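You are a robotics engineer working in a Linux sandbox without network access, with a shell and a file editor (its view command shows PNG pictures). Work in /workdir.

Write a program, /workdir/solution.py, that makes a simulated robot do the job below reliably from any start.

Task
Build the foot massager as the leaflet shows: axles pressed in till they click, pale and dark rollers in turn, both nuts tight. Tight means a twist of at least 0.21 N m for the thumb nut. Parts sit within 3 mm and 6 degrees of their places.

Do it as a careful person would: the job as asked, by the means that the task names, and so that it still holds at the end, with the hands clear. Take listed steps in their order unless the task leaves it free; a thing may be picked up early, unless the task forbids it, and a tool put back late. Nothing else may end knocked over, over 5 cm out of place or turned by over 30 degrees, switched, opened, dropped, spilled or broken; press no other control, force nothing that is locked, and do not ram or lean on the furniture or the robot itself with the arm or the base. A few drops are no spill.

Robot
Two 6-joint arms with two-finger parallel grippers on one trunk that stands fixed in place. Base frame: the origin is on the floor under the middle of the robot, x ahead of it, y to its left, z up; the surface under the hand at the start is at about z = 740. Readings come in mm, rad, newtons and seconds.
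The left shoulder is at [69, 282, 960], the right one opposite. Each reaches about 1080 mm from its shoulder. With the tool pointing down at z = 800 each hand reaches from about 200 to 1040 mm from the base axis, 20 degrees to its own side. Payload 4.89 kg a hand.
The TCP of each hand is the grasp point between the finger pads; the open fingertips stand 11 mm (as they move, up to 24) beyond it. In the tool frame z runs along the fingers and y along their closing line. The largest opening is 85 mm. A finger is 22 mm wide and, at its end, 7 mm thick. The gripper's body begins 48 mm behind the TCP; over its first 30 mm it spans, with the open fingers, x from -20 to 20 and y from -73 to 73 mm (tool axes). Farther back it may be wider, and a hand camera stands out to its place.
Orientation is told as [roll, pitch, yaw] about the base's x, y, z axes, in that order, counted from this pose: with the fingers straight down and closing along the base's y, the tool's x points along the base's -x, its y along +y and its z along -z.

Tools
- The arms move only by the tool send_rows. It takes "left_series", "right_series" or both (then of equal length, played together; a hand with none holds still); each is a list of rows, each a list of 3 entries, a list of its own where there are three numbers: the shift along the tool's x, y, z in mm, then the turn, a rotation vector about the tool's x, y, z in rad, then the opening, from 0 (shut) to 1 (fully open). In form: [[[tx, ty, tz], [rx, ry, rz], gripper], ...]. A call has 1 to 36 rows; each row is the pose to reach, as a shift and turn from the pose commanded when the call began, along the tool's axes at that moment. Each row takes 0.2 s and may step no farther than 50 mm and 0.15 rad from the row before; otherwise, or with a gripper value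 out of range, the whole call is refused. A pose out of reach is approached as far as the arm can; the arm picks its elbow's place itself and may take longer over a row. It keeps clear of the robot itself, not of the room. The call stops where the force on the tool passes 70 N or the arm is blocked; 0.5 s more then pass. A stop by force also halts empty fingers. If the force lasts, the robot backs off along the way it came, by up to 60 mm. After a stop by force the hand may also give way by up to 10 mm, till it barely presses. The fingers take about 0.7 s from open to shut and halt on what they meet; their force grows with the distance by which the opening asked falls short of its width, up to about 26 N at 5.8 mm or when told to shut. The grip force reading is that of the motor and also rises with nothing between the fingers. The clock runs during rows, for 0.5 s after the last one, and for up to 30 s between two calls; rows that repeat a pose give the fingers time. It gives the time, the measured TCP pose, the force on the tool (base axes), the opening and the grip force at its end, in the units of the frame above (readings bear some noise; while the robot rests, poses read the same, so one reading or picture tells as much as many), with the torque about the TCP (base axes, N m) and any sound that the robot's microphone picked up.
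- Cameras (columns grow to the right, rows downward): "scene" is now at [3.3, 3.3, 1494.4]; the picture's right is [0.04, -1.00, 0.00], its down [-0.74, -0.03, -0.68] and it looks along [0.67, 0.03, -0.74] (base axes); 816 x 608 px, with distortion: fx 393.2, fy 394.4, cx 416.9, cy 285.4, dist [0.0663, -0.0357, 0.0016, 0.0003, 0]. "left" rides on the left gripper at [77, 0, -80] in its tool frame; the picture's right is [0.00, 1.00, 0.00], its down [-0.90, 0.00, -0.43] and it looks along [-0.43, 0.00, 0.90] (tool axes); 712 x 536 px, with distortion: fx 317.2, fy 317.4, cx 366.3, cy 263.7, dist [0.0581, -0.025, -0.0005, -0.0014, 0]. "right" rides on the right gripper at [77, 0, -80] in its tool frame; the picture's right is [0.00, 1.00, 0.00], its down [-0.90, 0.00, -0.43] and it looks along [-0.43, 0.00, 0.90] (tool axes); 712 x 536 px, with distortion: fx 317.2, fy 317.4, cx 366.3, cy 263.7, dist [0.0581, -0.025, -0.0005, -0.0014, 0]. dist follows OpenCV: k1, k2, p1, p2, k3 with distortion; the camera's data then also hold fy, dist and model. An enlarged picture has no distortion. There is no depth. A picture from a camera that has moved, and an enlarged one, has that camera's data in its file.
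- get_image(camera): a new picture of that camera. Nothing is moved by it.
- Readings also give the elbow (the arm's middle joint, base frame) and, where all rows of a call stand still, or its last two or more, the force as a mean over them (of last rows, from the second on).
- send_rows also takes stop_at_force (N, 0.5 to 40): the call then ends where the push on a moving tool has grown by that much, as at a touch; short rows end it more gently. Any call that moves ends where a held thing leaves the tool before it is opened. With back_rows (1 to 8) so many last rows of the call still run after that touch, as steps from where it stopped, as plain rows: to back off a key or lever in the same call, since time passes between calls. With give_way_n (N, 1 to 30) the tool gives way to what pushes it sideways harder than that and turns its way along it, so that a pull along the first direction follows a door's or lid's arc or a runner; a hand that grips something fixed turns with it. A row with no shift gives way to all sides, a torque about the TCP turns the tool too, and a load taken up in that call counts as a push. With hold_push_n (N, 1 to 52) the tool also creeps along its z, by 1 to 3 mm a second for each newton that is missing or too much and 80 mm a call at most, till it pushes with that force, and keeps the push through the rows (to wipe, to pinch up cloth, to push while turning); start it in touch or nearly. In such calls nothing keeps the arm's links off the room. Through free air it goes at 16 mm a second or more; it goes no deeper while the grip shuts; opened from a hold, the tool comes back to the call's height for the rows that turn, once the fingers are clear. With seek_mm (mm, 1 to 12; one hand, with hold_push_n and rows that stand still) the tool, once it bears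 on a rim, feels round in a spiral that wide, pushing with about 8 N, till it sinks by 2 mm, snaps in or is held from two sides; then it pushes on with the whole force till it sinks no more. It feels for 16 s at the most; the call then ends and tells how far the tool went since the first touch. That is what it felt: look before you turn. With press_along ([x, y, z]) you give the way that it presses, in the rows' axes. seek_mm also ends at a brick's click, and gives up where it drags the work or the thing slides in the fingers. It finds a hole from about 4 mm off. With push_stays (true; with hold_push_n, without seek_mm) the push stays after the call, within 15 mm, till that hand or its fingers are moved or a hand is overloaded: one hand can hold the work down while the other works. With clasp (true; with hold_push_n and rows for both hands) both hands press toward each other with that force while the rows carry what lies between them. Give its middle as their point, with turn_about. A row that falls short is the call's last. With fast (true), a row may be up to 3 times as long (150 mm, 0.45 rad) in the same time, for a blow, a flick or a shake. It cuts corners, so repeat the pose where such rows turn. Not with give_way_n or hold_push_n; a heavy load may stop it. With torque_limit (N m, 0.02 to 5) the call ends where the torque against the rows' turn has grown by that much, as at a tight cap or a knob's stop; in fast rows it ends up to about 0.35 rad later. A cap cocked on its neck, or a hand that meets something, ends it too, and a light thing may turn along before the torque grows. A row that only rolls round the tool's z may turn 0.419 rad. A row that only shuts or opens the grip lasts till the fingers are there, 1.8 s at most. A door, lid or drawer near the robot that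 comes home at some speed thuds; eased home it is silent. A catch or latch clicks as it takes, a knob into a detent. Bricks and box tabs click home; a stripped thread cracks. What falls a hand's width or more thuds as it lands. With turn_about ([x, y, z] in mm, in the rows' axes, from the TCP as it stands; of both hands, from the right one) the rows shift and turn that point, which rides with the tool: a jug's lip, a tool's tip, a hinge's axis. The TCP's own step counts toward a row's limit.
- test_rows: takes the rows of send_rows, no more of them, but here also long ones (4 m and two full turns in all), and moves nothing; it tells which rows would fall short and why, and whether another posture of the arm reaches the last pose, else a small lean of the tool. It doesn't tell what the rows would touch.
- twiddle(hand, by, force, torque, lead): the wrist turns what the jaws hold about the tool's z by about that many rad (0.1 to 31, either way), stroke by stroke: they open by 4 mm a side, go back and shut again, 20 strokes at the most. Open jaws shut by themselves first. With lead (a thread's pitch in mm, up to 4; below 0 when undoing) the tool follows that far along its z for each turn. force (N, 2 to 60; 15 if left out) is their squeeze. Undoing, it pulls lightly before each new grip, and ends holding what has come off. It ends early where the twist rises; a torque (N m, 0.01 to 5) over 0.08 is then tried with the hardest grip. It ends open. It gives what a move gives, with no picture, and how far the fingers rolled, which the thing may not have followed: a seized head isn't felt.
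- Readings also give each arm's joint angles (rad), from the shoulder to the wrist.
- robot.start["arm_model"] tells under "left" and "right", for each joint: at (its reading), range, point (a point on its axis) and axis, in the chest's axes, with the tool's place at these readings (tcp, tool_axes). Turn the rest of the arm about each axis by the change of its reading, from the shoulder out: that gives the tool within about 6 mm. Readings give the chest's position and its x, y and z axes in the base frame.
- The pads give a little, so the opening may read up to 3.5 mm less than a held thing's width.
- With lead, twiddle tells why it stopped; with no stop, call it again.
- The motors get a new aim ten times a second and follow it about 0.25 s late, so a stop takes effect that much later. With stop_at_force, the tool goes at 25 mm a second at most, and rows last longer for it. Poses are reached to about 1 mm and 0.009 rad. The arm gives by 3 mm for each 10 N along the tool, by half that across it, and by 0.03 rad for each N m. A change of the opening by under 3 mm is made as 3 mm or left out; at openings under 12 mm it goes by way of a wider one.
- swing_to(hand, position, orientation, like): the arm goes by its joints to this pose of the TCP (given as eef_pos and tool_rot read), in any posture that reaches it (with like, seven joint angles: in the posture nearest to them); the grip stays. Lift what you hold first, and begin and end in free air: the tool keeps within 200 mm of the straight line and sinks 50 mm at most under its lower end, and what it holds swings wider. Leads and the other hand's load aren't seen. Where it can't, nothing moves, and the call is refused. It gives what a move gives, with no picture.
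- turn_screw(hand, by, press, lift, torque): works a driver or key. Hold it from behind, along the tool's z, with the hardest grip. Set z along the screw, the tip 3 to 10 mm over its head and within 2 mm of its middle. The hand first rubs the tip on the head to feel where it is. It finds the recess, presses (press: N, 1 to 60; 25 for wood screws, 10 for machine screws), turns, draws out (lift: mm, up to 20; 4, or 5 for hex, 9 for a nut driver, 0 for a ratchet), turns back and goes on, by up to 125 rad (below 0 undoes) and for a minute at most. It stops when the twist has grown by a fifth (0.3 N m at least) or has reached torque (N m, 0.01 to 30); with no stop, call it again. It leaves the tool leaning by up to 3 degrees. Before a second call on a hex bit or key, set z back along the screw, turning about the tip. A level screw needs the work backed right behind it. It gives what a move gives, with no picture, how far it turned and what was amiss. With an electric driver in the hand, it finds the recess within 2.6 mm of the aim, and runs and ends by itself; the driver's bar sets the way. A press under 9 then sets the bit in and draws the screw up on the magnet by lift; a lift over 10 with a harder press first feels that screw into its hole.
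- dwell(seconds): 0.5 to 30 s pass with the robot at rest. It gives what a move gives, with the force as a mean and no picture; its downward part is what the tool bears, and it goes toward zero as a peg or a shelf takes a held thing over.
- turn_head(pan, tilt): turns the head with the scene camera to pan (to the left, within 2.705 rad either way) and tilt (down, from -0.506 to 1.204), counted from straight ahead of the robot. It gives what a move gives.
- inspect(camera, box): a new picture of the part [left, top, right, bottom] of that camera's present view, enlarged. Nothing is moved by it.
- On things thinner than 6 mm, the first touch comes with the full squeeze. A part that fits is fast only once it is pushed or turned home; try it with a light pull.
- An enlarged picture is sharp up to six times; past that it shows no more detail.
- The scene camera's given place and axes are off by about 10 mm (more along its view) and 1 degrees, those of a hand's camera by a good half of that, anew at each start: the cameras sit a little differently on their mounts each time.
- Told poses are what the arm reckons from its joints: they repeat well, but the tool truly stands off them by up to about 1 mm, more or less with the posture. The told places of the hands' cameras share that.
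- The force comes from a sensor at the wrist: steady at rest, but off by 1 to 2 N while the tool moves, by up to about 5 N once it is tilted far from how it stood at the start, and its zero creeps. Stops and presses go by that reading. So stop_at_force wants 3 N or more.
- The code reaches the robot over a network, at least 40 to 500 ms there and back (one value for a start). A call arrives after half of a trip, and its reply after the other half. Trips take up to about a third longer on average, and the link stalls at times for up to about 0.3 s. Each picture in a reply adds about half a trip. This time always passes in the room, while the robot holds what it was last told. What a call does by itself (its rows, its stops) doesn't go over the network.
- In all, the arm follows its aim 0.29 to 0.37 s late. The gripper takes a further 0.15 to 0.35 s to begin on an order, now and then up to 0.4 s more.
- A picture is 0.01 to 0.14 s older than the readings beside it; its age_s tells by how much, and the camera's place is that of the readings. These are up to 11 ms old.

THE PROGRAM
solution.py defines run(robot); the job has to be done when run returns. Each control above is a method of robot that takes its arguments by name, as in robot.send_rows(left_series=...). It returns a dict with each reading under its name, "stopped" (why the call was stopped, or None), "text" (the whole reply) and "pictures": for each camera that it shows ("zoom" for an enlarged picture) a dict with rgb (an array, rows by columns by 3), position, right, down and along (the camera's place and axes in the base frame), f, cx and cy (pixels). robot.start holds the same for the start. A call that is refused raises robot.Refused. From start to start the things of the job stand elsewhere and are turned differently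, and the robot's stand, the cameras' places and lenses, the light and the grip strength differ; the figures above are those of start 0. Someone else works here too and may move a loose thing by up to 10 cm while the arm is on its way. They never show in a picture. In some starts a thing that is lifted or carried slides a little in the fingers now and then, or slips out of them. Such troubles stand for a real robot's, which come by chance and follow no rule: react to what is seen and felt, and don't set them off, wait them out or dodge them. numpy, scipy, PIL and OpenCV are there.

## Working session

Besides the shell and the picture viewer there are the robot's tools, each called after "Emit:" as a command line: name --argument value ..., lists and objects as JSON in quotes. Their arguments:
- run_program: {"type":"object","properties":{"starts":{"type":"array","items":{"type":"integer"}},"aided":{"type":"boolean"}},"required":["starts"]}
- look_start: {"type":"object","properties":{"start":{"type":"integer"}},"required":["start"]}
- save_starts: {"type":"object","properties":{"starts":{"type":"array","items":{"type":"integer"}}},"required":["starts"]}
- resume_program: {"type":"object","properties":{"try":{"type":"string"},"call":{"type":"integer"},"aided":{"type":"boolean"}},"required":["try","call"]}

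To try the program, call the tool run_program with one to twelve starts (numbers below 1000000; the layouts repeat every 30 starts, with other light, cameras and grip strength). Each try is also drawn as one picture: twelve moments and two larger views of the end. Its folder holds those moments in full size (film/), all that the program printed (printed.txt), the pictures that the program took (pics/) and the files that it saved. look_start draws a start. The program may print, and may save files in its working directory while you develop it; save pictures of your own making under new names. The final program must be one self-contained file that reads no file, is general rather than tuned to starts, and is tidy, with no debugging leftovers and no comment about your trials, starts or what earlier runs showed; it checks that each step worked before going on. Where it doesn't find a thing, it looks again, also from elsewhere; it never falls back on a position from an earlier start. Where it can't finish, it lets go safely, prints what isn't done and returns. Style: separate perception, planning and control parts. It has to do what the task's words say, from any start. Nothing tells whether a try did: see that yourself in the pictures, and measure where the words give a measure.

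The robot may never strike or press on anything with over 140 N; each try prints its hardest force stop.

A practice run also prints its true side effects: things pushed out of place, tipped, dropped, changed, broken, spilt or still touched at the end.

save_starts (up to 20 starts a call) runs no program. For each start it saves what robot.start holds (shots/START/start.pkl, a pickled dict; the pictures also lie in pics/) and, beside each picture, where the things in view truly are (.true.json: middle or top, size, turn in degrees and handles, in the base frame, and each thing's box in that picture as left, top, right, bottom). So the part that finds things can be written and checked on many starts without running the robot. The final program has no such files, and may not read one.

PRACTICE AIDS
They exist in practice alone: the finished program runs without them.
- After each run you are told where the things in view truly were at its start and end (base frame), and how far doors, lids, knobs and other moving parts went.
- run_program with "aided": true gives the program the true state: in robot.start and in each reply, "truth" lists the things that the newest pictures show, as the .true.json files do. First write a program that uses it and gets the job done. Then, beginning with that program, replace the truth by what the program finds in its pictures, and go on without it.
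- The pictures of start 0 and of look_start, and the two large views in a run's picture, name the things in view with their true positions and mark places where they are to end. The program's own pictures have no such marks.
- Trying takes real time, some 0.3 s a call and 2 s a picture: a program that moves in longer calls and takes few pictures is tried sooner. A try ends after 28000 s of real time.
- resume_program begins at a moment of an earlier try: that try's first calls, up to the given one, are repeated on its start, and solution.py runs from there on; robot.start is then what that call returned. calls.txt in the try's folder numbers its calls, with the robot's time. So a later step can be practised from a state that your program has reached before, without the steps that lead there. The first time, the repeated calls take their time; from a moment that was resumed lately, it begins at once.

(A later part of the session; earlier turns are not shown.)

```bash
cd /workdir; ls; ls dev runs; cat dev/p1_geometry.py
```

```text
ana1.py
ana2.py
ana3.py
ana4.py
ana5.py
ana6.py
corr0.pkl
corr_r0.npy
dev
montage.py
pics
runs
shots
show.py
solution.py
start0
v
dev:
__pycache__
p1_geometry.py
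p2_perception.py
t1.py
t2.py
x.py

runs:
002_start0
003_start0
004_start0
005_start0
006_start0
007_start0
"""Builds the foot massager as its leaflet shows.

Order of work: three axles, four layers of pale and dark rollers, two sleeves, the drilled rail, two nuts.
The file has five parts: geometry and part models, perception, planning, control, and the job itself.
Lengths are in mm, angles in rad, poses in the base frame unless a name says otherwise.
"""

from dataclasses import dataclass, field

import cv2
import numpy as np
from scipy.optimize import least_squares
from scipy.spatial import cKDTree
from scipy.spatial.transform import Rotation

# ======================================================================================================
# Geometry and part models
# ======================================================================================================

X, Y, Z = np.eye(3)
POINTING_DOWN = np.diag([-1.0, 1.0, -1.0])


def turn(vector):
    return Rotation.from_rotvec(vector).as_matrix()


def turn_vector(matrix):
    return Rotation.from_matrix(matrix).as_rotvec()


def unit(vectors):
    return vectors / np.maximum(np.linalg.norm(vectors, axis=-1, keepdims=True), 1e-9)


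def angle_between(a, b):
    return float(np.arccos(np.clip(a @ b, -1.0, 1.0)))


def swing(a, b):
    """The shortest turn that takes the unit vector a to b."""
    axis = np.cross(a, b)
    return turn(unit(axis if np.linalg.norm(axis) > 1e-7 else np.cross(a, Y)) * angle_between(a, b))


def wrap(angle):
    return (angle + np.pi) % (2 * np.pi) - np.pi


def lattice(*axes):
    """All combinations of the given values, one to a row."""
    return np.stack(np.meshgrid(*axes, indexing="ij"), -1).reshape(-1, len(axes)).astype(float)


def span(half, step):
    """Evenly spaced values from -half to half, zero among them."""
    count = int(round(half / step))
    return np.arange(-count, count + 1) * step


class Pose:
    """A place p and a set of axes R. `pose @ other` chains poses or carries points."""

    def __init__(self, p=(0.0, 0.0, 0.0), R=np.eye(3)):
        self.p, self.R = np.array(p, float), np.array(R, float)

    def __matmul__(self, other):
        if isinstance(other, Pose):
            return Pose(self.p + self.R @ other.p, self.R @ other.R)
        return np.asarray(other, float) @ self.R.T + self.p

    def inverse(self):
        return Pose(-self.R.T @ self.p, self.R.T)

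    def shifted(self, by):
        return Pose(self.p + by, self.R)

    @property
    def axis(self):
        return self.R[:, 2]

    @property
    def heading(self):
        return float(np.arctan2(self.R[1, 0], self.R[0, 0]))


@dataclass
class Shape:
    """What a camera can see of a part. Every round feature runs along the part's z, in its plane y = 0.

    edges: rows of point, outward direction, the normals of the two faces that meet there, and +1 where the
           picture is known to get brighter outward (else 0)
    walls: (x, radius, bottom, top) of the cylinders whose contours show
    posts: (x, radius, bottom, top) of the cylinders that fill space
    slabs: (half length, half width, bottom, top) of the boxes that fill space
    """
    edges: np.ndarray = field(default_factory=lambda: np.zeros((0, 13)))
    walls: tuple = ()
    posts: tuple = ()
    slabs: tuple = ()

    def __add__(self, other):
        return Shape(np.vstack([self.edges, other.edges]), self.walls + other.walls,
                     self.posts + other.posts, self.slabs + other.slabs)

    def at(self, x=0.0, z=0.0):
        """The same shape, moved within its own frame."""
        edges = self.edges.copy()
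        edges[:, :3] += (x, 0.0, z)
        walls, posts = (tuple((c + x, r, low + z, high + z) for c, r, low, high in group)
                        for group in (self.walls, self.posts))
        return Shape(edges, walls, posts, tuple((a, b, low + z, high + z) for a, b, low, high in self.slabs))

    def unseen(self):
        """The same shape as something that only hides others."""
        return Shape(posts=self.posts, slabs=self.slabs)

    def pieces(self):
        """Points on the surface, one array for each convex piece."""
        pieces = []
        for x, radius, low, high in self.posts:
            a, z = lattice(np.linspace(0, 2 * np.pi, 6 + int(radius), endpoint=False),
                           np.linspace(low, high, 2 + int((high - low) / 8))).T
            pieces.append(np.column_stack([x + radius * np.cos(a), radius * np.sin(a), z]))
        for length, width, low, high in self.slabs:
            pieces.append(lattice(np.linspace(-length, length, 40), np.linspace(-width, width, 7), (low, high)))
        return pieces

    def surface(self):
        return np.vstack(self.pieces())

    def outline(self, eye):
        """The edges that show from a point: their points, outward directions, tangents and signs."""
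        point, outward, face_a, face_b, sign = np.split(self.edges, [3, 6, 9, 12], axis=1)
        sight = unit(eye - point)
        facing = np.maximum((sight * face_a).sum(1), (sight * face_b).sum(1)) > 0.1
        rows = [np.hstack([point, outward, np.cross(Z, outward), sign])[facing]]
        for x, radius, low, high in self.walls:
            distance = np.hypot(eye[0] - x, eye[1])
            if distance < 1.5 * radius:
                continue
            heights = np.linspace(low, high, 3 + int((high - low) / 6))
            for side in (-1, 1):
                a = np.arctan2(eye[1], eye[0] - x) + side * np.arccos(radius / distance)
                out = np.array([np.cos(a), np.sin(a), 0.0])
                rows.append([[*(x * X + radius * out + z * Z), *out, *Z, 0.0] for z in heights])
        rows = np.vstack(rows)
        rows = rows[~self._hidden(rows[:, :3], eye)]
        return rows[:, :3], rows[:, 3:6], rows[:, 6:9], rows[:, 9]

    def _hidden(self, points, eye):
        """Which points have some of the shape's own bulk between them and the eye."""
        rays = eye - points + 1e-9

        def within(k, low, high):
            return np.sort([(low - points[:, k]) / rays[:, k], (high - points[:, k]) / rays[:, k]], axis=0)

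        def crossed(*stretches):
            enter, leave = np.array(stretches).transpose(1, 0, 2)
            return np.maximum(enter.max(0), 0.0) < np.minimum(leave.min(0), 1.0)

        hidden = np.zeros(len(points), bool)
        for x, radius, low, high in self.posts:
            offset, flat = points[:, :2] - (x, 0.0), rays[:, :2]
            a, b = (flat ** 2).sum(1), (offset * flat).sum(1)
            root = np.sqrt(np.maximum(b * b - a * ((offset ** 2).sum(1) - (radius - 0.4) ** 2), 0.0))
            rim = min(1.3, (high - low) / 3)
            hidden |= crossed([(-b - root) / a, (-b + root) / a], within(2, low + rim, high - rim))
        for length, width, low, high in self.slabs:
            hidden |= crossed(within(0, 0.4 - length, length - 0.4), within(1, 0.4 - width, width - 0.4),
                              within(2, low + 0.4, high - 0.4))
        return hidden


FLAT, SIDE, BEVEL, SINK = (0.0, 1.0), (1.0, 0.0), (0.707, 0.707), (-0.707, 0.707)   # (radial, axial) normals


def ring(radius, height, face_a=FLAT, face_b=FLAT, sign=0.0):
    """A circular edge. Below the part's middle its faces are taken to look downward."""
    a = np.linspace(0, 2 * np.pi, int(16 + 1.3 * radius), endpoint=False)
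    out = np.column_stack([np.cos(a), np.sin(a), 0 * a])
    faces = [radial * out + np.copysign(axial, height) * Z for radial, axial in (face_a, face_b)]
    return Shape(np.column_stack([radius * out + height * Z, out, *faces, np.full(len(a), sign)]))


def both_ends(*rings):
    return sum((ring(radius, side * height, *rest) for radius, height, *rest in rings for side in (1, -1)), Shape())


def cylinder(radius, low, high):
    body = ((0.0, radius, low, high),)
    return Shape(walls=body, posts=body)


def slab(length, width, height):
    """A box with its origin in the middle of its top face; the edges of that face show."""
    rows = []
    for out, along, reach, half in ((Y, X, width, length), (X, Y, length, width)):
        for side, s in lattice((-1, 1), span(half - 4, 6)):
            rows.append([*(side * reach * out + s * along), *(side * out), *Z, *Z, 0.0])
    return Shape(np.array(rows), slabs=((length, width, -height, 0.0),))


@dataclass(eq=False)
class Kind:
    """A kind of turned part; its origin is halfway along its axis."""
    name: str
    shape: Shape
    length: float
    width: float
    count: int
    reversible: bool

    @property
    def slender(self):
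        return self.length > 3 * self.width


ROLLER_BORE = ((6.6, 10.8, SINK, SINK, 1.0), (7.8, 12.0))
PALE = Kind("pale roller", both_ends(*ROLLER_BORE, (18.0, 12.0, FLAT, BEVEL), (21.0, 9.0, BEVEL, SIDE))
            + cylinder(21.0, -9.0, 9.0) + cylinder(18.0, -12.0, 12.0).unseen(), 24.0, 42.0, 6, True)
DARK = Kind("dark roller", both_ends(*ROLLER_BORE, (18.7, 12.0, FLAT, SIDE))
            + cylinder(20.0, -9.0, 9.0) + cylinder(18.7, -12.0, 12.0).unseen(), 24.0, 42.0, 6, True)
SLEEVE = Kind("sleeve", both_ends((4.6, 50.0, SINK, SINK, 1.0), (5.6, 51.0), (9.0, 50.5, BEVEL, SIDE))
              + cylinder(9.0, -51.0, 51.0), 102.0, 18.0, 2, True)
AXLE = Kind("axle", ring(4.0, 62.0, FLAT, BEVEL) + ring(6.0, 60.0, BEVEL, SIDE) + cylinder(6.0, -49.0, 60.0)
            + ring(9.8, 0.0, FLAT, SIDE).at(z=-49.0) + ring(9.8, -52.0, FLAT, SIDE)
            + cylinder(9.8, -52.0, -49.0).unseen() + cylinder(6.0, -62.0, -52.0), 124.0, 12.0, 3, False)
NUT = Kind("nut", both_ends((4.3, 10.0, FLAT, FLAT, 1.0)) + ring(14.0, 10.0, FLAT, BEVEL)
           + ring(12.5, -10.0, FLAT, SIDE) + ring(15.6, -5.0, FLAT, SIDE) + cylinder(15.6, -5.0, 8.0)
           + cylinder(12.5, -10.0, 10.0).unseen(), 20.0, 32.0, 2, False)
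KINDS = (SLEEVE, NUT, DARK, PALE, AXLE)

TABLE = 740.0
BOARD = TABLE + 8.0
RAIL_LENGTH, RAIL_WIDTH, RAIL_HEIGHT = 260.0, 52.0, 18.0
AXLE_SEATS, ROD_SEATS = (-52.0, 0.0, 52.0), (-108.0, 108.0)

# Heights over the top face of the rod rail.
AXLE_STUB, AXLE_COLLAR = 10.0, 3.0
AXLE_TOP, ROD_TOP = AXLE.length - AXLE_STUB, 134.0
COVER_TOP = SLEEVE.length + RAIL_HEIGHT

RAIL = slab(RAIL_LENGTH / 2, RAIL_WIDTH / 2, RAIL_HEIGHT)
ROD = ring(3.0, ROD_TOP, FLAT, BEVEL) + cylinder(4.0, 0.0, ROD_TOP - 1.0)
ROD_RAIL_HOLES = tuple((x, 6.0) for x in AXLE_SEATS)
DRILLED_RAIL_HOLES = tuple((x, 6.7) for x in AXLE_SEATS) + tuple((x, 4.7) for x in ROD_SEATS)


def hole(radius):
    return ring(radius, 0.0, sign=1.0)


ROD_RAIL = sum([hole(r).at(x) for x, r in ROD_RAIL_HOLES] + [ROD.at(x) for x in ROD_SEATS], RAIL)
DRILLED_RAIL = sum((hole(r).at(x) for x, r in DRILLED_RAIL_HOLES), RAIL)
COVER = Kind("drilled rail", DRILLED_RAIL.at(z=RAIL_HEIGHT / 2), RAIL_HEIGHT, RAIL_WIDTH, 1, True)


@dataclass(eq=False)
class Part:
    kind: Kind
    pose: Pose

    def surface(self):
        return self.pose @ self.kind.shape.surface()


@dataclass(frozen=True)
class Seat:
    """Where a part belongs: its origin's place along the rod rail and over that rail's top face."""
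    kind: Kind
    x: float
    z: float

    @property
    def shape(self):
        return self.kind.shape.at(self.x, self.z)


def leaflet_steps():
    """The seats in the order in which the leaflet fills them."""
    seats = [Seat(AXLE, x, AXLE.length / 2 - AXLE_STUB) for x in AXLE_SEATS]
    for layer in range(4):
        for column, x in enumerate(AXLE_SEATS):
            seats.append(Seat((PALE, DARK)[(layer + column) % 2], x, AXLE_COLLAR + (layer + 0.5) * PALE.length))
    seats += [Seat(SLEEVE, x, SLEEVE.length / 2) for x in ROD_SEATS]
    seats.append(Seat(COVER, 0.0, COVER_TOP - RAIL_HEIGHT / 2))
    return seats + [Seat(NUT, x, COVER_TOP + NUT.length / 2) for x in ROD_SEATS]


FULL_OPENING = 85.0
PALM = -48.0


def fingertip(opening):
    """How far the fingertips stand beyond the TCP; they swing back on their links as the jaws open."""
    return 24.5 - 54.0 * (1 - np.sqrt(1 - (opening / 114.3 - 0.087) ** 2))


def gripper_boxes(opening):
    """The gripper as boxes in the tool frame, each a pair of opposite corners; the fingers' boxes come first."""
    gap, tip = opening / 2, fingertip(opening)
    finger = [((-11, gap, tip - 9), (11, gap + 8, tip)),
              ((-11, gap, tip - 38), (11, gap + 15, tip - 9)),
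              ((-15, gap, tip - 48), (15, gap + 30, tip - 36)),
              ((-20, min(gap, 20), PALM), (20, 55 + gap * 0.42, min(tip - 48, -34)))]
    mirrored = [((a[0], -b[1], a[2]), (b[0], -a[1], b[2])) for a, b in finger]
    body = [((-20, -73, -78), (20, 73, PALM)), ((-40, -55, -260), (40, 55, -78)),
            ((-62, -20, -133), (-35, 20, -89)), ((35, -17, -120), (101, 17, -71))]
    return np.array(finger + mirrored + body, float)
```

```bash
cd /workdir; cat dev/p2_perception.py
```

```text
# ======================================================================================================
# Perception
# ======================================================================================================

class Camera:
    """The projection that goes with a picture."""

    def __init__(self, picture, correction=Pose()):
        axes = np.column_stack([picture[name] for name in ("right", "down", "along")])
        self.told = Pose(picture["position"], Rotation.from_matrix(axes).as_matrix())
        self.pose = self.told @ correction
        self.focal = np.array([picture["f"], picture.get("fy", picture["f"])])
        self.centre = np.array([picture["cx"], picture["cy"]])
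        self.dist = np.array(picture.get("dist", np.zeros(5)), float)
        self.size = np.array(picture["rgb"].shape[1::-1])

    def project(self, points):
        local = (np.asarray(points) - self.pose.p) @ self.pose.R
        depth = np.maximum(local[..., 2], 1e-3)
        x, y = np.clip(local[..., 0] / depth, -20, 20), np.clip(local[..., 1] / depth, -20, 20)
        if self.dist.any():
            k1, k2, p1, p2, k3 = self.dist
            r2 = np.minimum(x * x + y * y, 2.5)
            gain = 1 + r2 * (k1 + r2 * (k2 + r2 * k3))
            x, y = (x * gain + 2 * p1 * x * y + p2 * (r2 + 2 * x * x),
                    y * gain + 2 * p2 * x * y + p1 * (r2 + 2 * y * y))
        return np.stack([x, y], -1) * self.focal + self.centre

    def rays(self, pixels):
        matrix = np.array([[self.focal[0], 0, self.centre[0]], [0, self.focal[1], self.centre[1]], [0, 0, 1]])
        flat = cv2.undistortPoints(np.asarray(pixels, float).reshape(-1, 1, 2), matrix, self.dist)[:, 0]
        return unit(np.column_stack([flat, np.ones(len(flat))]) @ self.pose.R.T)

    def pixels_per_mm(self, point):
        return self.focal[0] / max((point - self.pose.p) @ self.pose.axis, 30.0)


class View(Camera):
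    """A picture with its projection, and a mask of the pixels that nothing is known to cover."""

    DIRECTIONS = 8

    def __init__(self, picture, correction=Pose()):
        super().__init__(picture, correction)
        self.rgb = np.ascontiguousarray(picture["rgb"])
        self.smooth = cv2.GaussianBlur(self.rgb.astype(np.float32), (0, 0), 0.7)
        self.free = np.zeros(self.rgb.shape[:2], np.uint8)
        self.free[3:-3, 3:-3] = 1
        self._edge_maps, self._colour_maps = {}, {}

    def cover(self, pieces):
        """Marks convex things, each given by points on it, as standing in the way."""
        for points in pieces:
            points = points[(points - self.pose.p) @ self.pose.axis > 10]
            if len(points) > 2:
                cv2.fillConvexPoly(self.free, cv2.convexHull(self.project(points).round().astype(np.int32)), 0)

    def cells(self, pixels, shrink=1):
        """Row and column indices of pixels, held inside a picture that is `shrink` times smaller."""
        index = np.clip((pixels + 0.5) / shrink, 0, self.size // shrink - 1).astype(int)
        return index[..., 1], index[..., 0]

    def shows(self, points):
        return self.free[self.cells(self.project(points))] > 0

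    def outline(self, shape, pose):
        """A shape's visible edges: points, pixels, picture normals, signs, and pixels moved per mm in space."""
        points, outward, tangent, sign = shape.outline(pose.inverse() @ self.pose.p)
        points = pose @ points
        pixels = self.project(points)
        slope = np.stack([self.project(points + 0.05 * axis) - pixels for axis in np.eye(3)], -1) / 0.05
        along, out = (np.einsum("nij,nj->ni", slope, v @ pose.R.T) for v in (tangent, outward))
        normal = unit(along[:, ::-1] * (1, -1))
        normal *= np.where((normal * out).sum(1) < 0, -1, 1)[:, None]
        return points, pixels, normal, sign, np.einsum("ni,nij->nj", normal, slope)

    def crossings(self, pixels, normal, sign, reach):
        """The picture's edges along each normal, up to `reach` pixels away: their offsets and strengths."""
        steps = span(reach + 1.5, 0.5)
        profile = 0.0
        for aside in (-1.2, 0.0, 1.2):
            line = (pixels + aside * normal[:, ::-1] * (1, -1))[:, None] + steps[:, None] * normal[:, None]
            profile = profile + cv2.remap(self.smooth, line.astype(np.float32), None, cv2.INTER_LINEAR,
                                          borderMode=cv2.BORDER_REPLICATE) / 3
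        change = profile[:, 2:] - profile[:, :-2]
        size = np.sqrt((change ** 2).mean(2)) * (sign[:, None] * change.sum(2) >= 0)
        before, here, after = size[:, :-2], size[:, 1:-1], size[:, 2:]
        peak = (here > before) & (here >= after)
        offset = steps[2:-2] + peak * 0.25 * (after - before) / np.maximum(2 * here - before - after, 1e-6)
        return offset, peak * edge_strength(here, profile[:, 2:-2].mean(2))

    def edge_maps(self, shrink):
        """For each direction, how well an edge across it lies near each pixel of the shrunken picture."""
        if shrink not in self._edge_maps:
            width, height = self.size // shrink
            small = cv2.resize(self.smooth[:height * shrink, :width * shrink], (width, height),
                               interpolation=cv2.INTER_AREA)
            gx, gy = (cv2.Sobel(small, cv2.CV_32F, dx, 1 - dx) / 8 for dx in (1, 0))
            xx, xy, yy = ((a * b).mean(2) for a, b in ((gx, gx), (gx, gy), (gy, gy)))
            strength = edge_strength(np.sqrt(xx + yy) / 1.5, small.mean(2))
            facing = np.arctan2(2 * xy, xx - yy) / 2
            maps = np.array([cv2.GaussianBlur(strength * np.cos(facing - k * np.pi / self.DIRECTIONS) ** 8, (0, 0), 0.8)
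                             for k in range(self.DIRECTIONS)])
            self._edge_maps[shrink] = (maps - 0.5 * np.roll(maps, self.DIRECTIONS // 2, 0)).astype(np.float16)
        return self._edge_maps[shrink]

    def colour_map(self, kind):
        """Where the picture has the colour of a kind of part, or of the bare table (kind None)."""
        if not self._colour_maps:
            self._colour_maps = classify_colours(self.smooth, self.free)
        return self._colour_maps[kind]


def edge_strength(change, brightness):
    contrast = (change / (brightness + 40.0)) ** 2
    return contrast / (contrast + 0.014 ** 2)


def classify_colours(rgb, free):
    """Masks of the parts' colours, after balancing the picture on the grey table."""
    top = rgb.max(2)
    grey = (free > 0) & (top > 90) & (rgb.min(2) > 0.72 * top)
    red, green, blue = np.moveaxis(rgb / (np.median(rgb[grey], 0) if grey.any() else 160.0), 2, 0)
    light = (red + green + blue) / 3
    warmth = (red - blue) / np.maximum(red, 0.05)
    yellow = (green - blue) / np.maximum(red - blue, 0.02)
    masks = {None: (warmth < 0.12) & (light > 0.5),
             SLEEVE: (warmth < 0.28) & (light < 0.45),
             NUT: ((yellow > 0.72) & (warmth > 0.15) & (light > 0.4)) | ((warmth > 0.68) & (yellow > 0.42)),
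             DARK: (warmth > 0.1) & (yellow < 0.42) & (light < 0.85),
             PALE: (warmth > 0.15) & (warmth < 0.44) & (yellow > 0.45) & (yellow < 0.75) & (light > 0.82),
             AXLE: (warmth > 0.15) & (yellow > 0.4) & (yellow < 0.75) & (light > 0.4)}
    return {kind: mask.astype(np.uint8) for kind, mask in masks.items()}


def scan(shape, axes, places, views, tolerance):
    """How well the shape, with these axes, matches the views' edges at each of some nearby places."""
    middle = Pose(places.mean(0), axes)
    total, seen, wanted = np.zeros(len(places)), np.zeros(len(places)), 0
    for view in views:
        points, _, normal, _, _ = view.outline(shape, middle)
        stride = 1 + len(points) // 90
        points, normal = points[::stride], normal[::stride]
        shrink = max(1, round(view.pixels_per_mm(middle.p) * tolerance / 1.5))
        direction = np.round(np.arctan2(normal[:, 1], normal[:, 0]) / np.pi * View.DIRECTIONS).astype(int)
        pixels = view.project((places - middle.p)[:, None] + points)
        free = view.free[view.cells(pixels)]
        match = view.edge_maps(shrink)[(direction % View.DIRECTIONS, *view.cells(pixels, shrink))]
        total += (match * free).sum(1, dtype=float)
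        seen += free.sum(1)
        wanted = max(wanted, len(points))
    return total / (seen + 0.3 * wanted + 1)


def best_match(shape, candidates, views, tolerance):
    """The best of some candidates, each a set of axes with its places."""
    scores = [scan(shape, axes, places, views, tolerance) for axes, places in candidates]
    best = int(np.argmax([score.max() for score in scores]))
    return Pose(candidates[best][1][np.argmax(scores[best])], candidates[best][0])


@dataclass
class Match:
    pose: Pose
    support: float      # the share of the visible outline that lies on edges of the pictures
    seen: float         # the share of the outline that was in sight, in the best of the views


def fit(shape, start, views, spread, reach=3.0, axes=np.eye(3), expected=None):
    """Pulls a shape's outline onto the edges of the views.

    `spread` tells how far the pose is likely to lie from `expected` (or from `start`): three shifts and
    three turns along `axes`. `reach` is how far from the outline edges are looked for.
    """
    expected = start if expected is None else expected
    frame = np.kron(np.eye(2), axes)
    stiffness = frame @ np.diag(1.0 / np.square(spread)) @ frame.T
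    pose, support, seen = start, 0.0, 0.0
    for window in (reach, min(reach, 1.5), 0.8):
        terms, seen = [], 0.0
        for view in views:
            points, pixels, normal, sign, slope = view.outline(shape, pose)
            keep = view.free[view.cells(pixels)] > 0
            if keep.sum() < 8:
                continue
            seen = max(seen, keep.mean())
            scale = np.linalg.norm(slope[keep], axis=1, keepdims=True)
            push = slope[keep] / scale
            offset, strength = view.crossings(pixels[keep], normal[keep], sign[keep],
                                              max(2.5, window * np.median(scale)))
            terms.append((np.hstack([push, np.cross(points[keep] - pose.p, push)]), offset / scale, strength,
                          0.7 / scale, min(1.0, 30.0 / keep.sum())))
        if not terms:
            return Match(start, 0.0, 0.0)
        prior = np.r_[expected.p - pose.p, turn_vector(expected.R @ pose.R.T)]
        step = np.zeros(6)
        for blur in np.geomspace(window / 2, window / 5, 6):
            matrix, vector, hits = stiffness.copy(), stiffness @ prior, []
            for jacobian, offset, strength, grain, share in terms:
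                width = np.maximum(blur, grain)
                pull = strength * np.exp(-0.5 * ((offset - (jacobian @ step)[:, None]) / width) ** 2)
                total = pull.sum(1) + 1e-9
                weight = share * total / (total + 0.3) / np.maximum(width[:, 0], 0.25) ** 2
                matrix += (jacobian.T * weight) @ jacobian
                vector += jacobian.T @ (weight * (pull * offset).sum(1) / total)
                hits.append((strength * (np.abs(offset - (jacobian @ step)[:, None]) < np.maximum(1.3 * grain, 0.4))).max(1))
            step = np.linalg.solve(matrix, vector)
        pose = Pose(pose.p + step[:3], turn(step[3:]) @ pose.R)
        support = float(np.concatenate(hits).mean())
    return Match(pose, support, seen)


def colour_share(kind, pose, views):
    """The share of a part's visible bulk that has its colour."""
    points = pose @ (kind.shape.surface() * (0.7, 0.7, 0.9))
    samples = np.concatenate([view.colour_map(kind)[view.cells(view.project(points))][view.shows(points)]
                              for view in views])
    return float(samples.mean()) if len(samples) else 0.0


# ---------------------------------------------------------------------------------------------- the rails

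LEVEL = (30.0, 30.0, 1.0, 0.002, 0.002, 0.3)      # spread of something that stands flat at a known height


def dark_spots(view, height, radius):
    """Places on a level plane where the view shows a round dark spot of about that radius."""
    xs, ys = np.arange(250.0, 1100.0), np.arange(-700.0, 700.0)
    pixels = view.project(lattice(xs, ys, [height])).reshape(len(xs), len(ys), 2).astype(np.float32)
    plan = np.log(cv2.remap(view.smooth.mean(2), pixels, None, cv2.INTER_LINEAR) + 20.0)
    size = 2 * int(radius * 1.8) + 1
    depth = cv2.morphologyEx(plan, cv2.MORPH_BLACKHAT, cv2.getStructuringElement(cv2.MORPH_ELLIPSE, (size, size)))
    mask = (depth > 0.35) & (view.free[view.cells(pixels)] > 0)
    _, _, stats, centres = cv2.connectedComponentsWithStats(mask.astype(np.uint8))
    sides, area = stats[:, 2:4], stats[:, 4]
    is_round = (sides.min(1) > radius) & (sides.max(1) < 3 * radius) & (area > 0.55 * sides.prod(1))
    return centres[is_round][:, ::-1] + (xs[0], ys[0])


def find_rail(shape, views):
    """Looks for a rail anywhere in the views, going by pairs of holes one seat apart."""
    height, pitch = TABLE + RAIL_HEIGHT, AXLE_SEATS[2]
    best = Match(Pose(), 0.0, 0.0)
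    for view in views:
        spots = dark_spots(view, height, 6.0)
        for a, b in lattice(range(len(spots)), range(len(spots))).astype(int):
            line = spots[b] - spots[a]
            if abs(np.linalg.norm(line) - pitch) < 5.0:
                guess = Pose([*spots[a], height], turn(Z * np.arctan2(line[1], line[0])))
                match = fit(shape, guess, [view], (30, 30, 8, 0.01, 0.01, 0.3))
                if match.seen > 0.5 and match.support * holes_agree(shape, match.pose, view) > best.support:
                    best = Match(match.pose, match.support * holes_agree(shape, match.pose, view), match.seen)
    return best


def holes_agree(shape, pose, view):
    """1 if the rail's ends look as that shape has them, bored through or not; else a half."""
    ends = pose @ [(x, y, 0.0) for x in ROD_SEATS for y in (0.0, 12.0, -12.0)]
    tone = view.smooth[view.cells(view.project(ends))].mean(1).reshape(2, 3)
    bored = (tone[:, 0] < 0.55 * tone[:, 1:].mean(1))[view.shows(ends[::3])]
    return 1.0 if len(bored) and bored.all() == (shape is DRILLED_RAIL) else 0.5


def track_level(shape, pose, views, shift=4.0, twist=0.03):
    """Finds a thing that stands flat on the table again, up to `shift` and `twist` from where it was."""
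    step = max(1.0, shift / 30)
    places = pose.p + lattice(span(shift, step), span(shift, step), [0.0])
    candidates = [(turn(Z * a) @ pose.R, places) for a in span(twist, step / 100)]
    return fit(shape, best_match(shape, candidates, views, max(step, 1.2)), views, LEVEL, reach=step + 1.0)


def calibrate(views, rails):
    """Finds how a hand camera really sits on its mount, from views of the rails' holes.

    `rails` lists (shape, holes, rough pose). Returns the correction, the rails' poses and the misfit in pixels.
    """
    sightings = []
    for view in views:
        for index, (shape, holes, rough) in enumerate(rails):
            near = track_level(shape, rough, [view], shift=24.0, twist=0.05)
            pose = fit(shape, near.pose, [view], (30, 30, 8, 0.01, 0.01, 0.3)).pose
            for x, radius in holes:
                match = fit(hole(radius), pose @ Pose(x * X), [view], (3, 3, 0.01, 1e-4, 1e-4, 1e-4), reach=2.0)
                if match.seen == 1.0 and match.support > 0.75:
                    sightings.append((view, index, x, view.project(match.pose.p)))

    def unpack(values):
        height = TABLE + RAIL_HEIGHT + values[6]
        return (Pose(values[:3], turn(values[3:6])),
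                [Pose([x, y, height], turn(Z * heading)) for x, y, heading in values[7:].reshape(-1, 3)])

    def misfit(values):
        correction, poses = unpack(values)
        for view in views:
            view.pose = view.told @ correction
        errors = [view.project(poses[index] @ (x * X)) - pixel for view, index, x, pixel in sightings]
        return np.concatenate(errors + [0.1 * values[:7] / (8, 8, 8, 0.02, 0.02, 0.02, 0.5)])

    guess = np.r_[np.zeros(7), np.ravel([(*rough.p[:2], rough.heading) for _, _, rough in rails])]
    result = least_squares(misfit, guess, loss="soft_l1", f_scale=0.3, x_scale="jac")
    errors = misfit(result.x)[:-7]
    covered = all(sum(view is s[0] for s in sightings) >= 3 for view in views)
    return *unpack(result.x), float(np.percentile(np.abs(errors), 85)) if covered else np.inf


# ---------------------------------------------------------------------------------------- the loose parts

def resting_axes(kind, upright):
    """The ways in which a kind of part may be found standing, leaning or lying."""
    if upright:
        return [np.eye(3)]
    tilts = (90,) if kind.slender else (22, 45, 90) if kind.reversible else (22, 45, 90, 135, 158, 180)
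    ways = []
    for tilt in np.radians(tilts):
        circle = np.pi if kind.reversible and tilt > 1.5 else 2 * np.pi
        count = max(1, round(circle * np.sin(tilt) * max(kind.length, kind.width) / 9))
        ways += [turn(Z * a) @ turn(Y * tilt) for a in np.linspace(0, circle, count, endpoint=False)]
    return ways


def coloured(kind, places, views):
    """Which places have the kind's colour about them in the views that show them."""
    votes, seen = np.zeros(len(places)), np.zeros(len(places))
    for view in views:
        size = max(3, int(0.7 * kind.width * view.pixels_per_mm(places.mean(0))))
        share = cv2.blur(view.colour_map(kind).astype(np.float32), (size, size))
        cells = view.cells(view.project(places))
        votes += (share[cells] > 0.35) & (view.free[cells] > 0)
        seen += view.free[cells]
    return (votes >= 2) & (votes >= seen - 1)


def find_parts(kind, views, spots, taken, upright, wanted):
    """Up to `wanted` parts of a kind whose middles lie over the given spots, clear of the points `taken`."""
    surface, guesses = kind.shape.surface(), []
    gates = {}
    for axes in resting_axes(kind, upright):
        for floor in (BOARD, TABLE):
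            height = round(floor - (surface @ axes[2]).min())
            if height // 4 not in gates:
                places = np.column_stack([spots, np.full(len(spots), height)])
                clear = cKDTree(taken).query(places, distance_upper_bound=20.0)[0] > min(kind.width / 2, 11.0)
                gates[height // 4] = spots[clear & coloured(kind, places, views)]
            gated = gates[height // 4]
            tiles = (gated // 160) @ (100, 1)
            for tile in np.unique(tiles):
                places = np.column_stack([gated[tiles == tile], np.full((tiles == tile).sum(), height)])
                scores = scan(kind.shape, axes, places, views, 2.0)
                for _ in range(wanted):
                    best = int(np.argmax(scores))
                    if scores[best] > 0.15:
                        guesses.append((scores[best], Pose(places[best], axes)))
                    scores[np.linalg.norm(places - places[best], axis=1) < kind.width] = 0.0
    matches = []
    tilt = 0.03 if kind.slender else 0.2
    for _, guess in sorted(guesses, key=lambda g: -g[0])[:6 + 6 * wanted]:
        match = fit(kind.shape, guess, views, (5, 5, 5, tilt, tilt, tilt))
        if match.support > 0.5 and match.seen > 0.7 and colour_share(kind, match.pose, views) > 0.4:
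            matches.append(match)
    found = []
    for match in sorted(matches, key=lambda m: -m.support):
        apart = all(np.linalg.norm(match.pose.p - other.pose.p) > 0.8 * max(kind.width, 24) for other in found)
        if apart and len(found) < wanted:
            found.append(match)
    return found


def find_leaflet(view_pairs):
    """Points on the leaning leaflet, from print that shows in both pictures of a pair; none if it isn't seen."""
    sift, matcher, cloud = cv2.SIFT_create(1500), cv2.BFMatcher(), [np.zeros((0, 3))]
    for first, second in view_pairs:
        (keys_a, marks_a), (keys_b, marks_b) = (
            sift.detectAndCompute(cv2.cvtColor(v.rgb, cv2.COLOR_RGB2GRAY), v.free) for v in (first, second))
        if min(len(keys_a), len(keys_b)) < 10:
            continue
        pairs = [m for m, rival in matcher.knnMatch(marks_a, marks_b, k=2) if m.distance < 0.8 * rival.distance]
        if not pairs:
            continue
        a, b = first.rays([keys_a[m.queryIdx].pt for m in pairs]), second.rays([keys_b[m.trainIdx].pt for m in pairs])
        base, across = second.pose.p - first.pose.p, np.cross(a, b)
        depth = (np.cross(base, b) * across).sum(1) / np.maximum((across ** 2).sum(1), 1e-9)
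        cloud.append((first.pose.p + depth[:, None] * a)[(np.abs(unit(across) @ base) < 1.5) & (depth > 50)])
    cloud = np.vstack(cloud)
    cloud = cloud[(cloud[:, 2] > TABLE + 15) & (cloud[:, 2] < TABLE + 300)]
    best = (0, None, None)
    for heading, lean in lattice(span(0.6, 0.015), np.arange(0.3, 0.7, 0.02)):
        axes = turn(Z * heading) @ turn(Y * lean)
        depth = np.sort(cloud @ axes[:, 0])
        counts = np.searchsorted(depth, depth + 5.0) - np.arange(len(depth))
        if len(depth) and counts.max() > best[0]:
            best = (counts.max(), axes, depth[np.argmax(counts)] + 2.5)
    count, axes, depth = best
    if count < 20:
        return np.zeros((0, 3))
    across = (cloud @ axes)[np.abs(cloud @ axes[:, 0] - depth) < 2.5, 1]
    foot = (TABLE - depth * axes[2, 0]) / axes[2, 2]
    return lattice([depth], np.arange(across.min() - 30, across.max() + 38, 8.0), foot + np.arange(0, 305, 8.0)) @ axes.T


# ------------------------------------------------------------------------------------------ the held part

def locate_held(kind, grip, tool, views):
    """Measures a part between the fingers. `grip` is its last known pose in the tool frame."""
    expected = tool @ grip
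    down = tool.R.T @ -Z
    slides = lattice(span(4.0, 1.0), [0.0], span(3.0, 1.0))
    slides = np.unique(np.round(np.vstack([slides + s * down * (1, 0, 1) for s in (0.0, 6.0, 12.0)])), axis=0)
    pad = fingertip(kind.width) - 8.0
    reach = max(np.abs(kind.shape.surface()).max(), 20.0)
    candidates = []
    for pitch in span(0.3, 1.5 / reach):
        pose = tool @ Pose(pad * Z, turn(Y * pitch)) @ grip.shifted(-pad * Z)
        candidates.append((pose.R, pose.p + slides @ tool.R.T))
    spread = (4.0, 1.0, 5.0, 0.015, 0.1, 0.015)
    unmoved = fit(kind.shape, expected, views, spread, reach=1.5, axes=tool.R)
    moved = fit(kind.shape, best_match(kind.shape, candidates, views, 1.0), views, spread, reach=1.5, axes=tool.R)
    return moved if moved.support > unmoved.support + 0.02 else unmoved
```

```bash
cd /workdir; cat dev/t1.py; echo ------; cat dev/t2.py; echo ------; cat dev/x.py; echo -----; cat solution.py; echo ----; cat show.py
```

```text
import pickle,json,time,sys
exec(open('/workdir/dev/p1_geometry.py').read()+open('/workdir/dev/p2_perception.py').read())
np.set_printoptions(precision=2,suppress=True,linewidth=170)
def cover_hand(v,pos,rot,width):
    tool=Pose(pos,Rotation.from_euler('xyz',rot).as_matrix()@POINTING_DOWN)
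    v.cover([tool@lattice(*[np.linspace(a,b,4) for a,b in box.T]) for box in gripper_boxes(width)[:9]]); v.tool=tool
def load(run,corr):
    d=pickle.load(open(f'/workdir/runs/{run}/data.pkl','rb')); out={}; k=0
    for x in d:
        if x['hand']=='scene': continue
        c=corr[x['hand']]; v=View(x['pic'],Pose(c[:3],turn(c[3:6]))); cover_hand(v,x['pos'],x['rot'],x.get('width') or 85)
        n=x['name']
        if n=='cal': n+=str(k); k+=1
        out[n]=v
    return out
def draw(v,items,scale=1):
    im=v.rgb[:,:,::-1].copy(); im[v.free==0]=im[v.free==0]//2+np.array([60,0,0],np.uint8)
    im=cv2.resize(im,None,fx=scale,fy=scale,interpolation=cv2.INTER_CUBIC)
    for shape,pose in items:
        for u in v.outline(shape,pose)[1]: cv2.circle(im,tuple(np.round((u+.5)*scale-.5).astype(int).tolist()),1,(0,255,0),-1)
    return im
------
exec(open('/workdir/dev/t1.py').read())
sys.path.insert(0,'/workdir'); from montage import montage
for i in range(12):
    s=pickle.load(open(f'shots/{i}/start.pkl','rb')); T={t['name']:t for t in json.load(open(f'shots/{i}/pics/000_scene.true.json'))['things']}
    vs=[]
    for h in ('left','right'):
        v=View(s['pictures'][h]); cover_hand(v,s[h+'_eef_pos'],s[h+'_tool_rot'],85); vs.append(v)
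    t=time.time(); o=[]
    for sh,n in ((ROD_RAIL,'rod rail'),(DRILLED_RAIL,'drilled rail')):
        m=find_rail(sh,vs); o+=[n,m.pose.p[:2]-T[n]['centre'][:2],round((np.degrees(m.pose.heading)-T[n]['yaw']+90)%180-90,1),round(m.support,2),round(m.seen,2)]
    print(i,*o,round(time.time()-t,1))
z={'left':np.zeros(6),'right':np.zeros(6)}
vs=load('004_start0',z)
rails=[(ROD_RAIL,ROD_RAIL_HOLES,Pose([662,10,758],turn(Z*np.radians(-91.5)))),(DRILLED_RAIL,DRILLED_RAIL_HOLES,Pose([557,27,758],turn(Z*np.radians(-82))))]
C={}
for h,ks in (('right',range(4)),('left',range(4,8))):
    t=time.time(); c,P,e=calibrate([vs[f'cal{k}'] for k in ks],rails); print(c.p,turn_vector(c.R)*1000,[(p.p,np.degrees(p.heading)) for p in P],e,time.time()-t); C[h]=np.r_[c.p,turn_vector(c.R)]
pickle.dump(C,open('corr0.pkl','wb'))
------
"""scratch helpers for experiments"""
import sys; sys.path.insert(0,'/workdir')
import pickle, numpy as np, cv2, time
from scipy.spatial.transform import Rotation as Rot
from scipy.optimize import least_squares
from scipy.ndimage import map_coordinates, gaussian_filter
np.set_printoptions(precision=2,suppress=True,linewidth=170)
R0=np.diag([-1.,1,-1])
def RR(roll=0,pitch=0,yaw=0): return Rot.from_euler('xyz',[roll,pitch,yaw]).as_matrix()@R0
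src=open('/workdir/ana1.py').read()
exec(src[src.index('class V:'):src.index("if __name__")])
MT={'left':np.array([77.1,0.2,-79.0]),'right':np.array([76.8,0.1,-80.1])}
MR=Rot.from_rotvec([-0.3485,-0.3485,1.5425]).as_matrix()
def unproj(v,uv):
    p=v.p; K=np.array([[p['f'],0,p['cx']],[0,p.get('fy',p['f']),p['cy']],[0,0,1]])
    n=cv2.undistortPoints(np.array([[uv]],float),K,p.get('dist',np.zeros(5)))[0,0]; r=v.R@np.r_[n,1]; return r/np.linalg.norm(r)
def tri(*a):
    A=0;b=0
    for v,uv in a:
        r=unproj(v,uv); M=np.eye(3)-np.outer(r,r); A=A+M; b=b+M@v.t
    return np.linalg.solve(A,b)
class A:
    def __init__(s,robot,corr=None):
        s.r=robot; s.last=robot.start; s.data=[]; s.corr=corr or {'left':np.zeros(6),'right':np.zeros(6)}
        s.g={h:1. if s.last[h+'_width']>80 else 0. for h in ('left','right')}
        s.P={h:s.read(h) for h in s.g}
    def read(s,h): return np.array(s.last[h+'_eef_pos']), RR(*s.last[h+'_tool_rot'])
    def rep(s,h,tag):
        r=s.last; extra={k:v for k,v in r.items() if not any(w in k for w in ('left','right','chest','head','text','time','stopped','pictures')) or ('mean' in k and h in k)}
        print(tag,h,'t',r['time'],'pos',r[h+'_eef_pos'],'rot',r[h+'_tool_rot'],'F',r[h+'_wrist_force'],'M',r[h+'_moment'],'w',r[h+'_width'],r[h+'_gripper_force'],r['stopped'] or '',extra or '')
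    def move(s,h,p,R=None,g=None,step=40,n=None,hold=1,quiet=False,**kw):
        p0,R0_=s.P[h]; p=np.array(p,float)
        if R is None: R=R0_
        if g is not None: s.g[h]=g
        d=R0_.T@(p-p0); w=Rot.from_matrix(R0_.T@R).as_rotvec()
        n=n or int(max(1,np.ceil(np.linalg.norm(d)/step),np.ceil(np.linalg.norm(w)/0.14)))
        rows=[[(d*k/n).tolist(),(w*k/n).tolist(),s.g[h]] for k in list(range(1,n+1))+[n]*hold]
        s.last=s.r.send_rows(**{h+'_series':rows},**kw)
        q,Q=s.read(h)
        s.P[h]=(q,Q) if (s.last['stopped'] or np.linalg.norm(d)>100 or 'hold_push_n' in kw) else (p,R)
        if not quiet: s.rep(h,'move')
        return s.last
    def rel(s,h,d,**kw): return s.move(h,s.P[h][0]+d,**kw)
    def grip(s,h,g): return s.move(h,s.P[h][0],g=g,hold=0)
    def shot(s,h,name,box=None,anchor=True):
        r=s.r.get_image(camera=h) if box is None else s.r.inspect(camera=h,box=[int(b) for b in box])
        p=list(r['pictures'].values())[0]
        s.data.append(dict(name=name,hand=h,pic=p,pos=s.last.get(h+'_eef_pos'),rot=s.last.get(h+'_tool_rot'),width=s.last.get(h+'_width')))
        v=V(p,s.corr.get(h,np.zeros(6)))
        if h!='scene':
            R=v.R0@MR.T; t=v.t0-R@MT[h]
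            print('  shot',name,'cam-tcp minus believed',t-s.P[h][0],Rot.from_matrix(R@s.P[h][1].T).as_rotvec()*1000,'read',np.array(s.last[h+'_eef_pos'])-t)
            if anchor: s.P[h]=(t,R)
            v.tool=(t,R)
        s.v=v
        return v
    def zoom(s,h,name,P,half):
        u=s.v0.proj(P); return s.shot(h,name,[max(0,u[0]-half),max(0,u[1]-half*.75),min(712,u[0]+half),min(536,u[1]+half*.75)])
    def save(s): pickle.dump(s.data,open('data.pkl','wb')); pickle.dump(s.corr,open('corr.pkl','wb'))
def rail(c,yaw,ss,z=758): return [np.array([c[0]+q*np.cos(yaw),c[1]+q*np.sin(yaw),z]) for q in ss]
def calib(a,h,H,rad,c):
    views=[]
    for p,R in [([c[0]+40,c[1],940],RR()),([c[0],c[1],950],RR(0,0,1.2)),([c[0],c[1],970],RR(0,0.35,0)),([c[0],c[1],950],RR(0,0,-1.2))]:
        a.move(h,p,R,quiet=True); views.append(a.shot(h,'cal'))
    obs=[]
    for i,v in enumerate(views):
        for j,q in enumerate(H):
            o=hole(v,q,rad[j])
            if o and o[3]>40 and o[2]<0.3: obs.append((i,j,v.proj(o[0])))
    def res(x):
        for v in views: v.set(x[:6])
        P=np.c_[x[7:].reshape(-1,2),np.full(8,758+x[6])]
        return np.concatenate([views[i].proj(P[j])-uv for i,j,uv in obs])
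    s=least_squares(res,np.r_[np.zeros(7),np.array(H)[:,:2].ravel()],loss='soft_l1',f_scale=0.5)
    print('calib',h,s.x[:3],s.x[3:6]*1000,s.x[6],len(obs),s.fun.std(),s.x[7:].reshape(-1,2)); a.corr[h]=s.x[:6]
-----
import sys; sys.path.insert(0,'/workdir/dev')
from x import *
def run(robot):
    a=A(robot); h='right'
    v=a.shot(h,'s'); a.P[h]=(a.P[h][0],RR())
    def go(p,R,tag='',**kw):
        p=np.array(p,float); r=a.move(h,p,R,quiet=True,**kw); a.P[h]=(p,R)
        pic=robot.get_image(camera=h)['pictures'][h]; v=V(pic); Q=v.R0@MR.T; t=v.t0-Q@MT[h]
        q,QQ=a.read(h)
        print(p,tag,'cam',t-p,Rot.from_matrix(Q@R.T).as_rotvec()*1000,'read',q-p,Rot.from_matrix(QQ@R.T).as_rotvec()*1000,r[h+'_joint angles'])
    R=RR(0,0,-1.1)
    go([620,-280,960],RR()); go([660,-40,990],R); go([660,-40,960],R); go([660,-40,950],R); go([660.7,-40,940],R); go([660.7,-39.3,930],R);go([660,-40.5,920],R)
    go([660,-40,960],R); go([660,-40,930],R,hold=5); go([660,-30,960],R); go([660,-40,930],R); go([660,-50,960],R); go([660,-40,930],R)
    go([670,-40,960],R); go([660,-40,930],R); go([650,-40,960],R); go([660,-40,930],R);go([660,-40,930],R,hold=5)
    go([662,-40,930],R);go([662,-38,930],R);go([660,-40,930],R);go([660,-40,930],RR(0.01,0,-1.1));go([660,-40,930],RR(0.01,0.01,-1.09));go([660,-40,930],R)
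    go([620,-280,960],RR()); go([660,-40,990],RR(0,0,1.1)); go([660,-40,930],RR(0,0,1.1))
----
import sys,pickle
from montage import montage
def show(run,names,cols=3,scale=0.8,out='v/m1.png'):
    d=pickle.load(open(f'runs/{run}/data.pkl','rb')); ims={x['name']:x['pic']['rgb'][:,:,::-1].copy() for x in d}
    montage([ims[k] for k in names],out,cols,scale)
if __name__=='__main__': show(sys.argv[1],sys.argv[4:],int(sys.argv[2]),float(sys.argv[3]))
```

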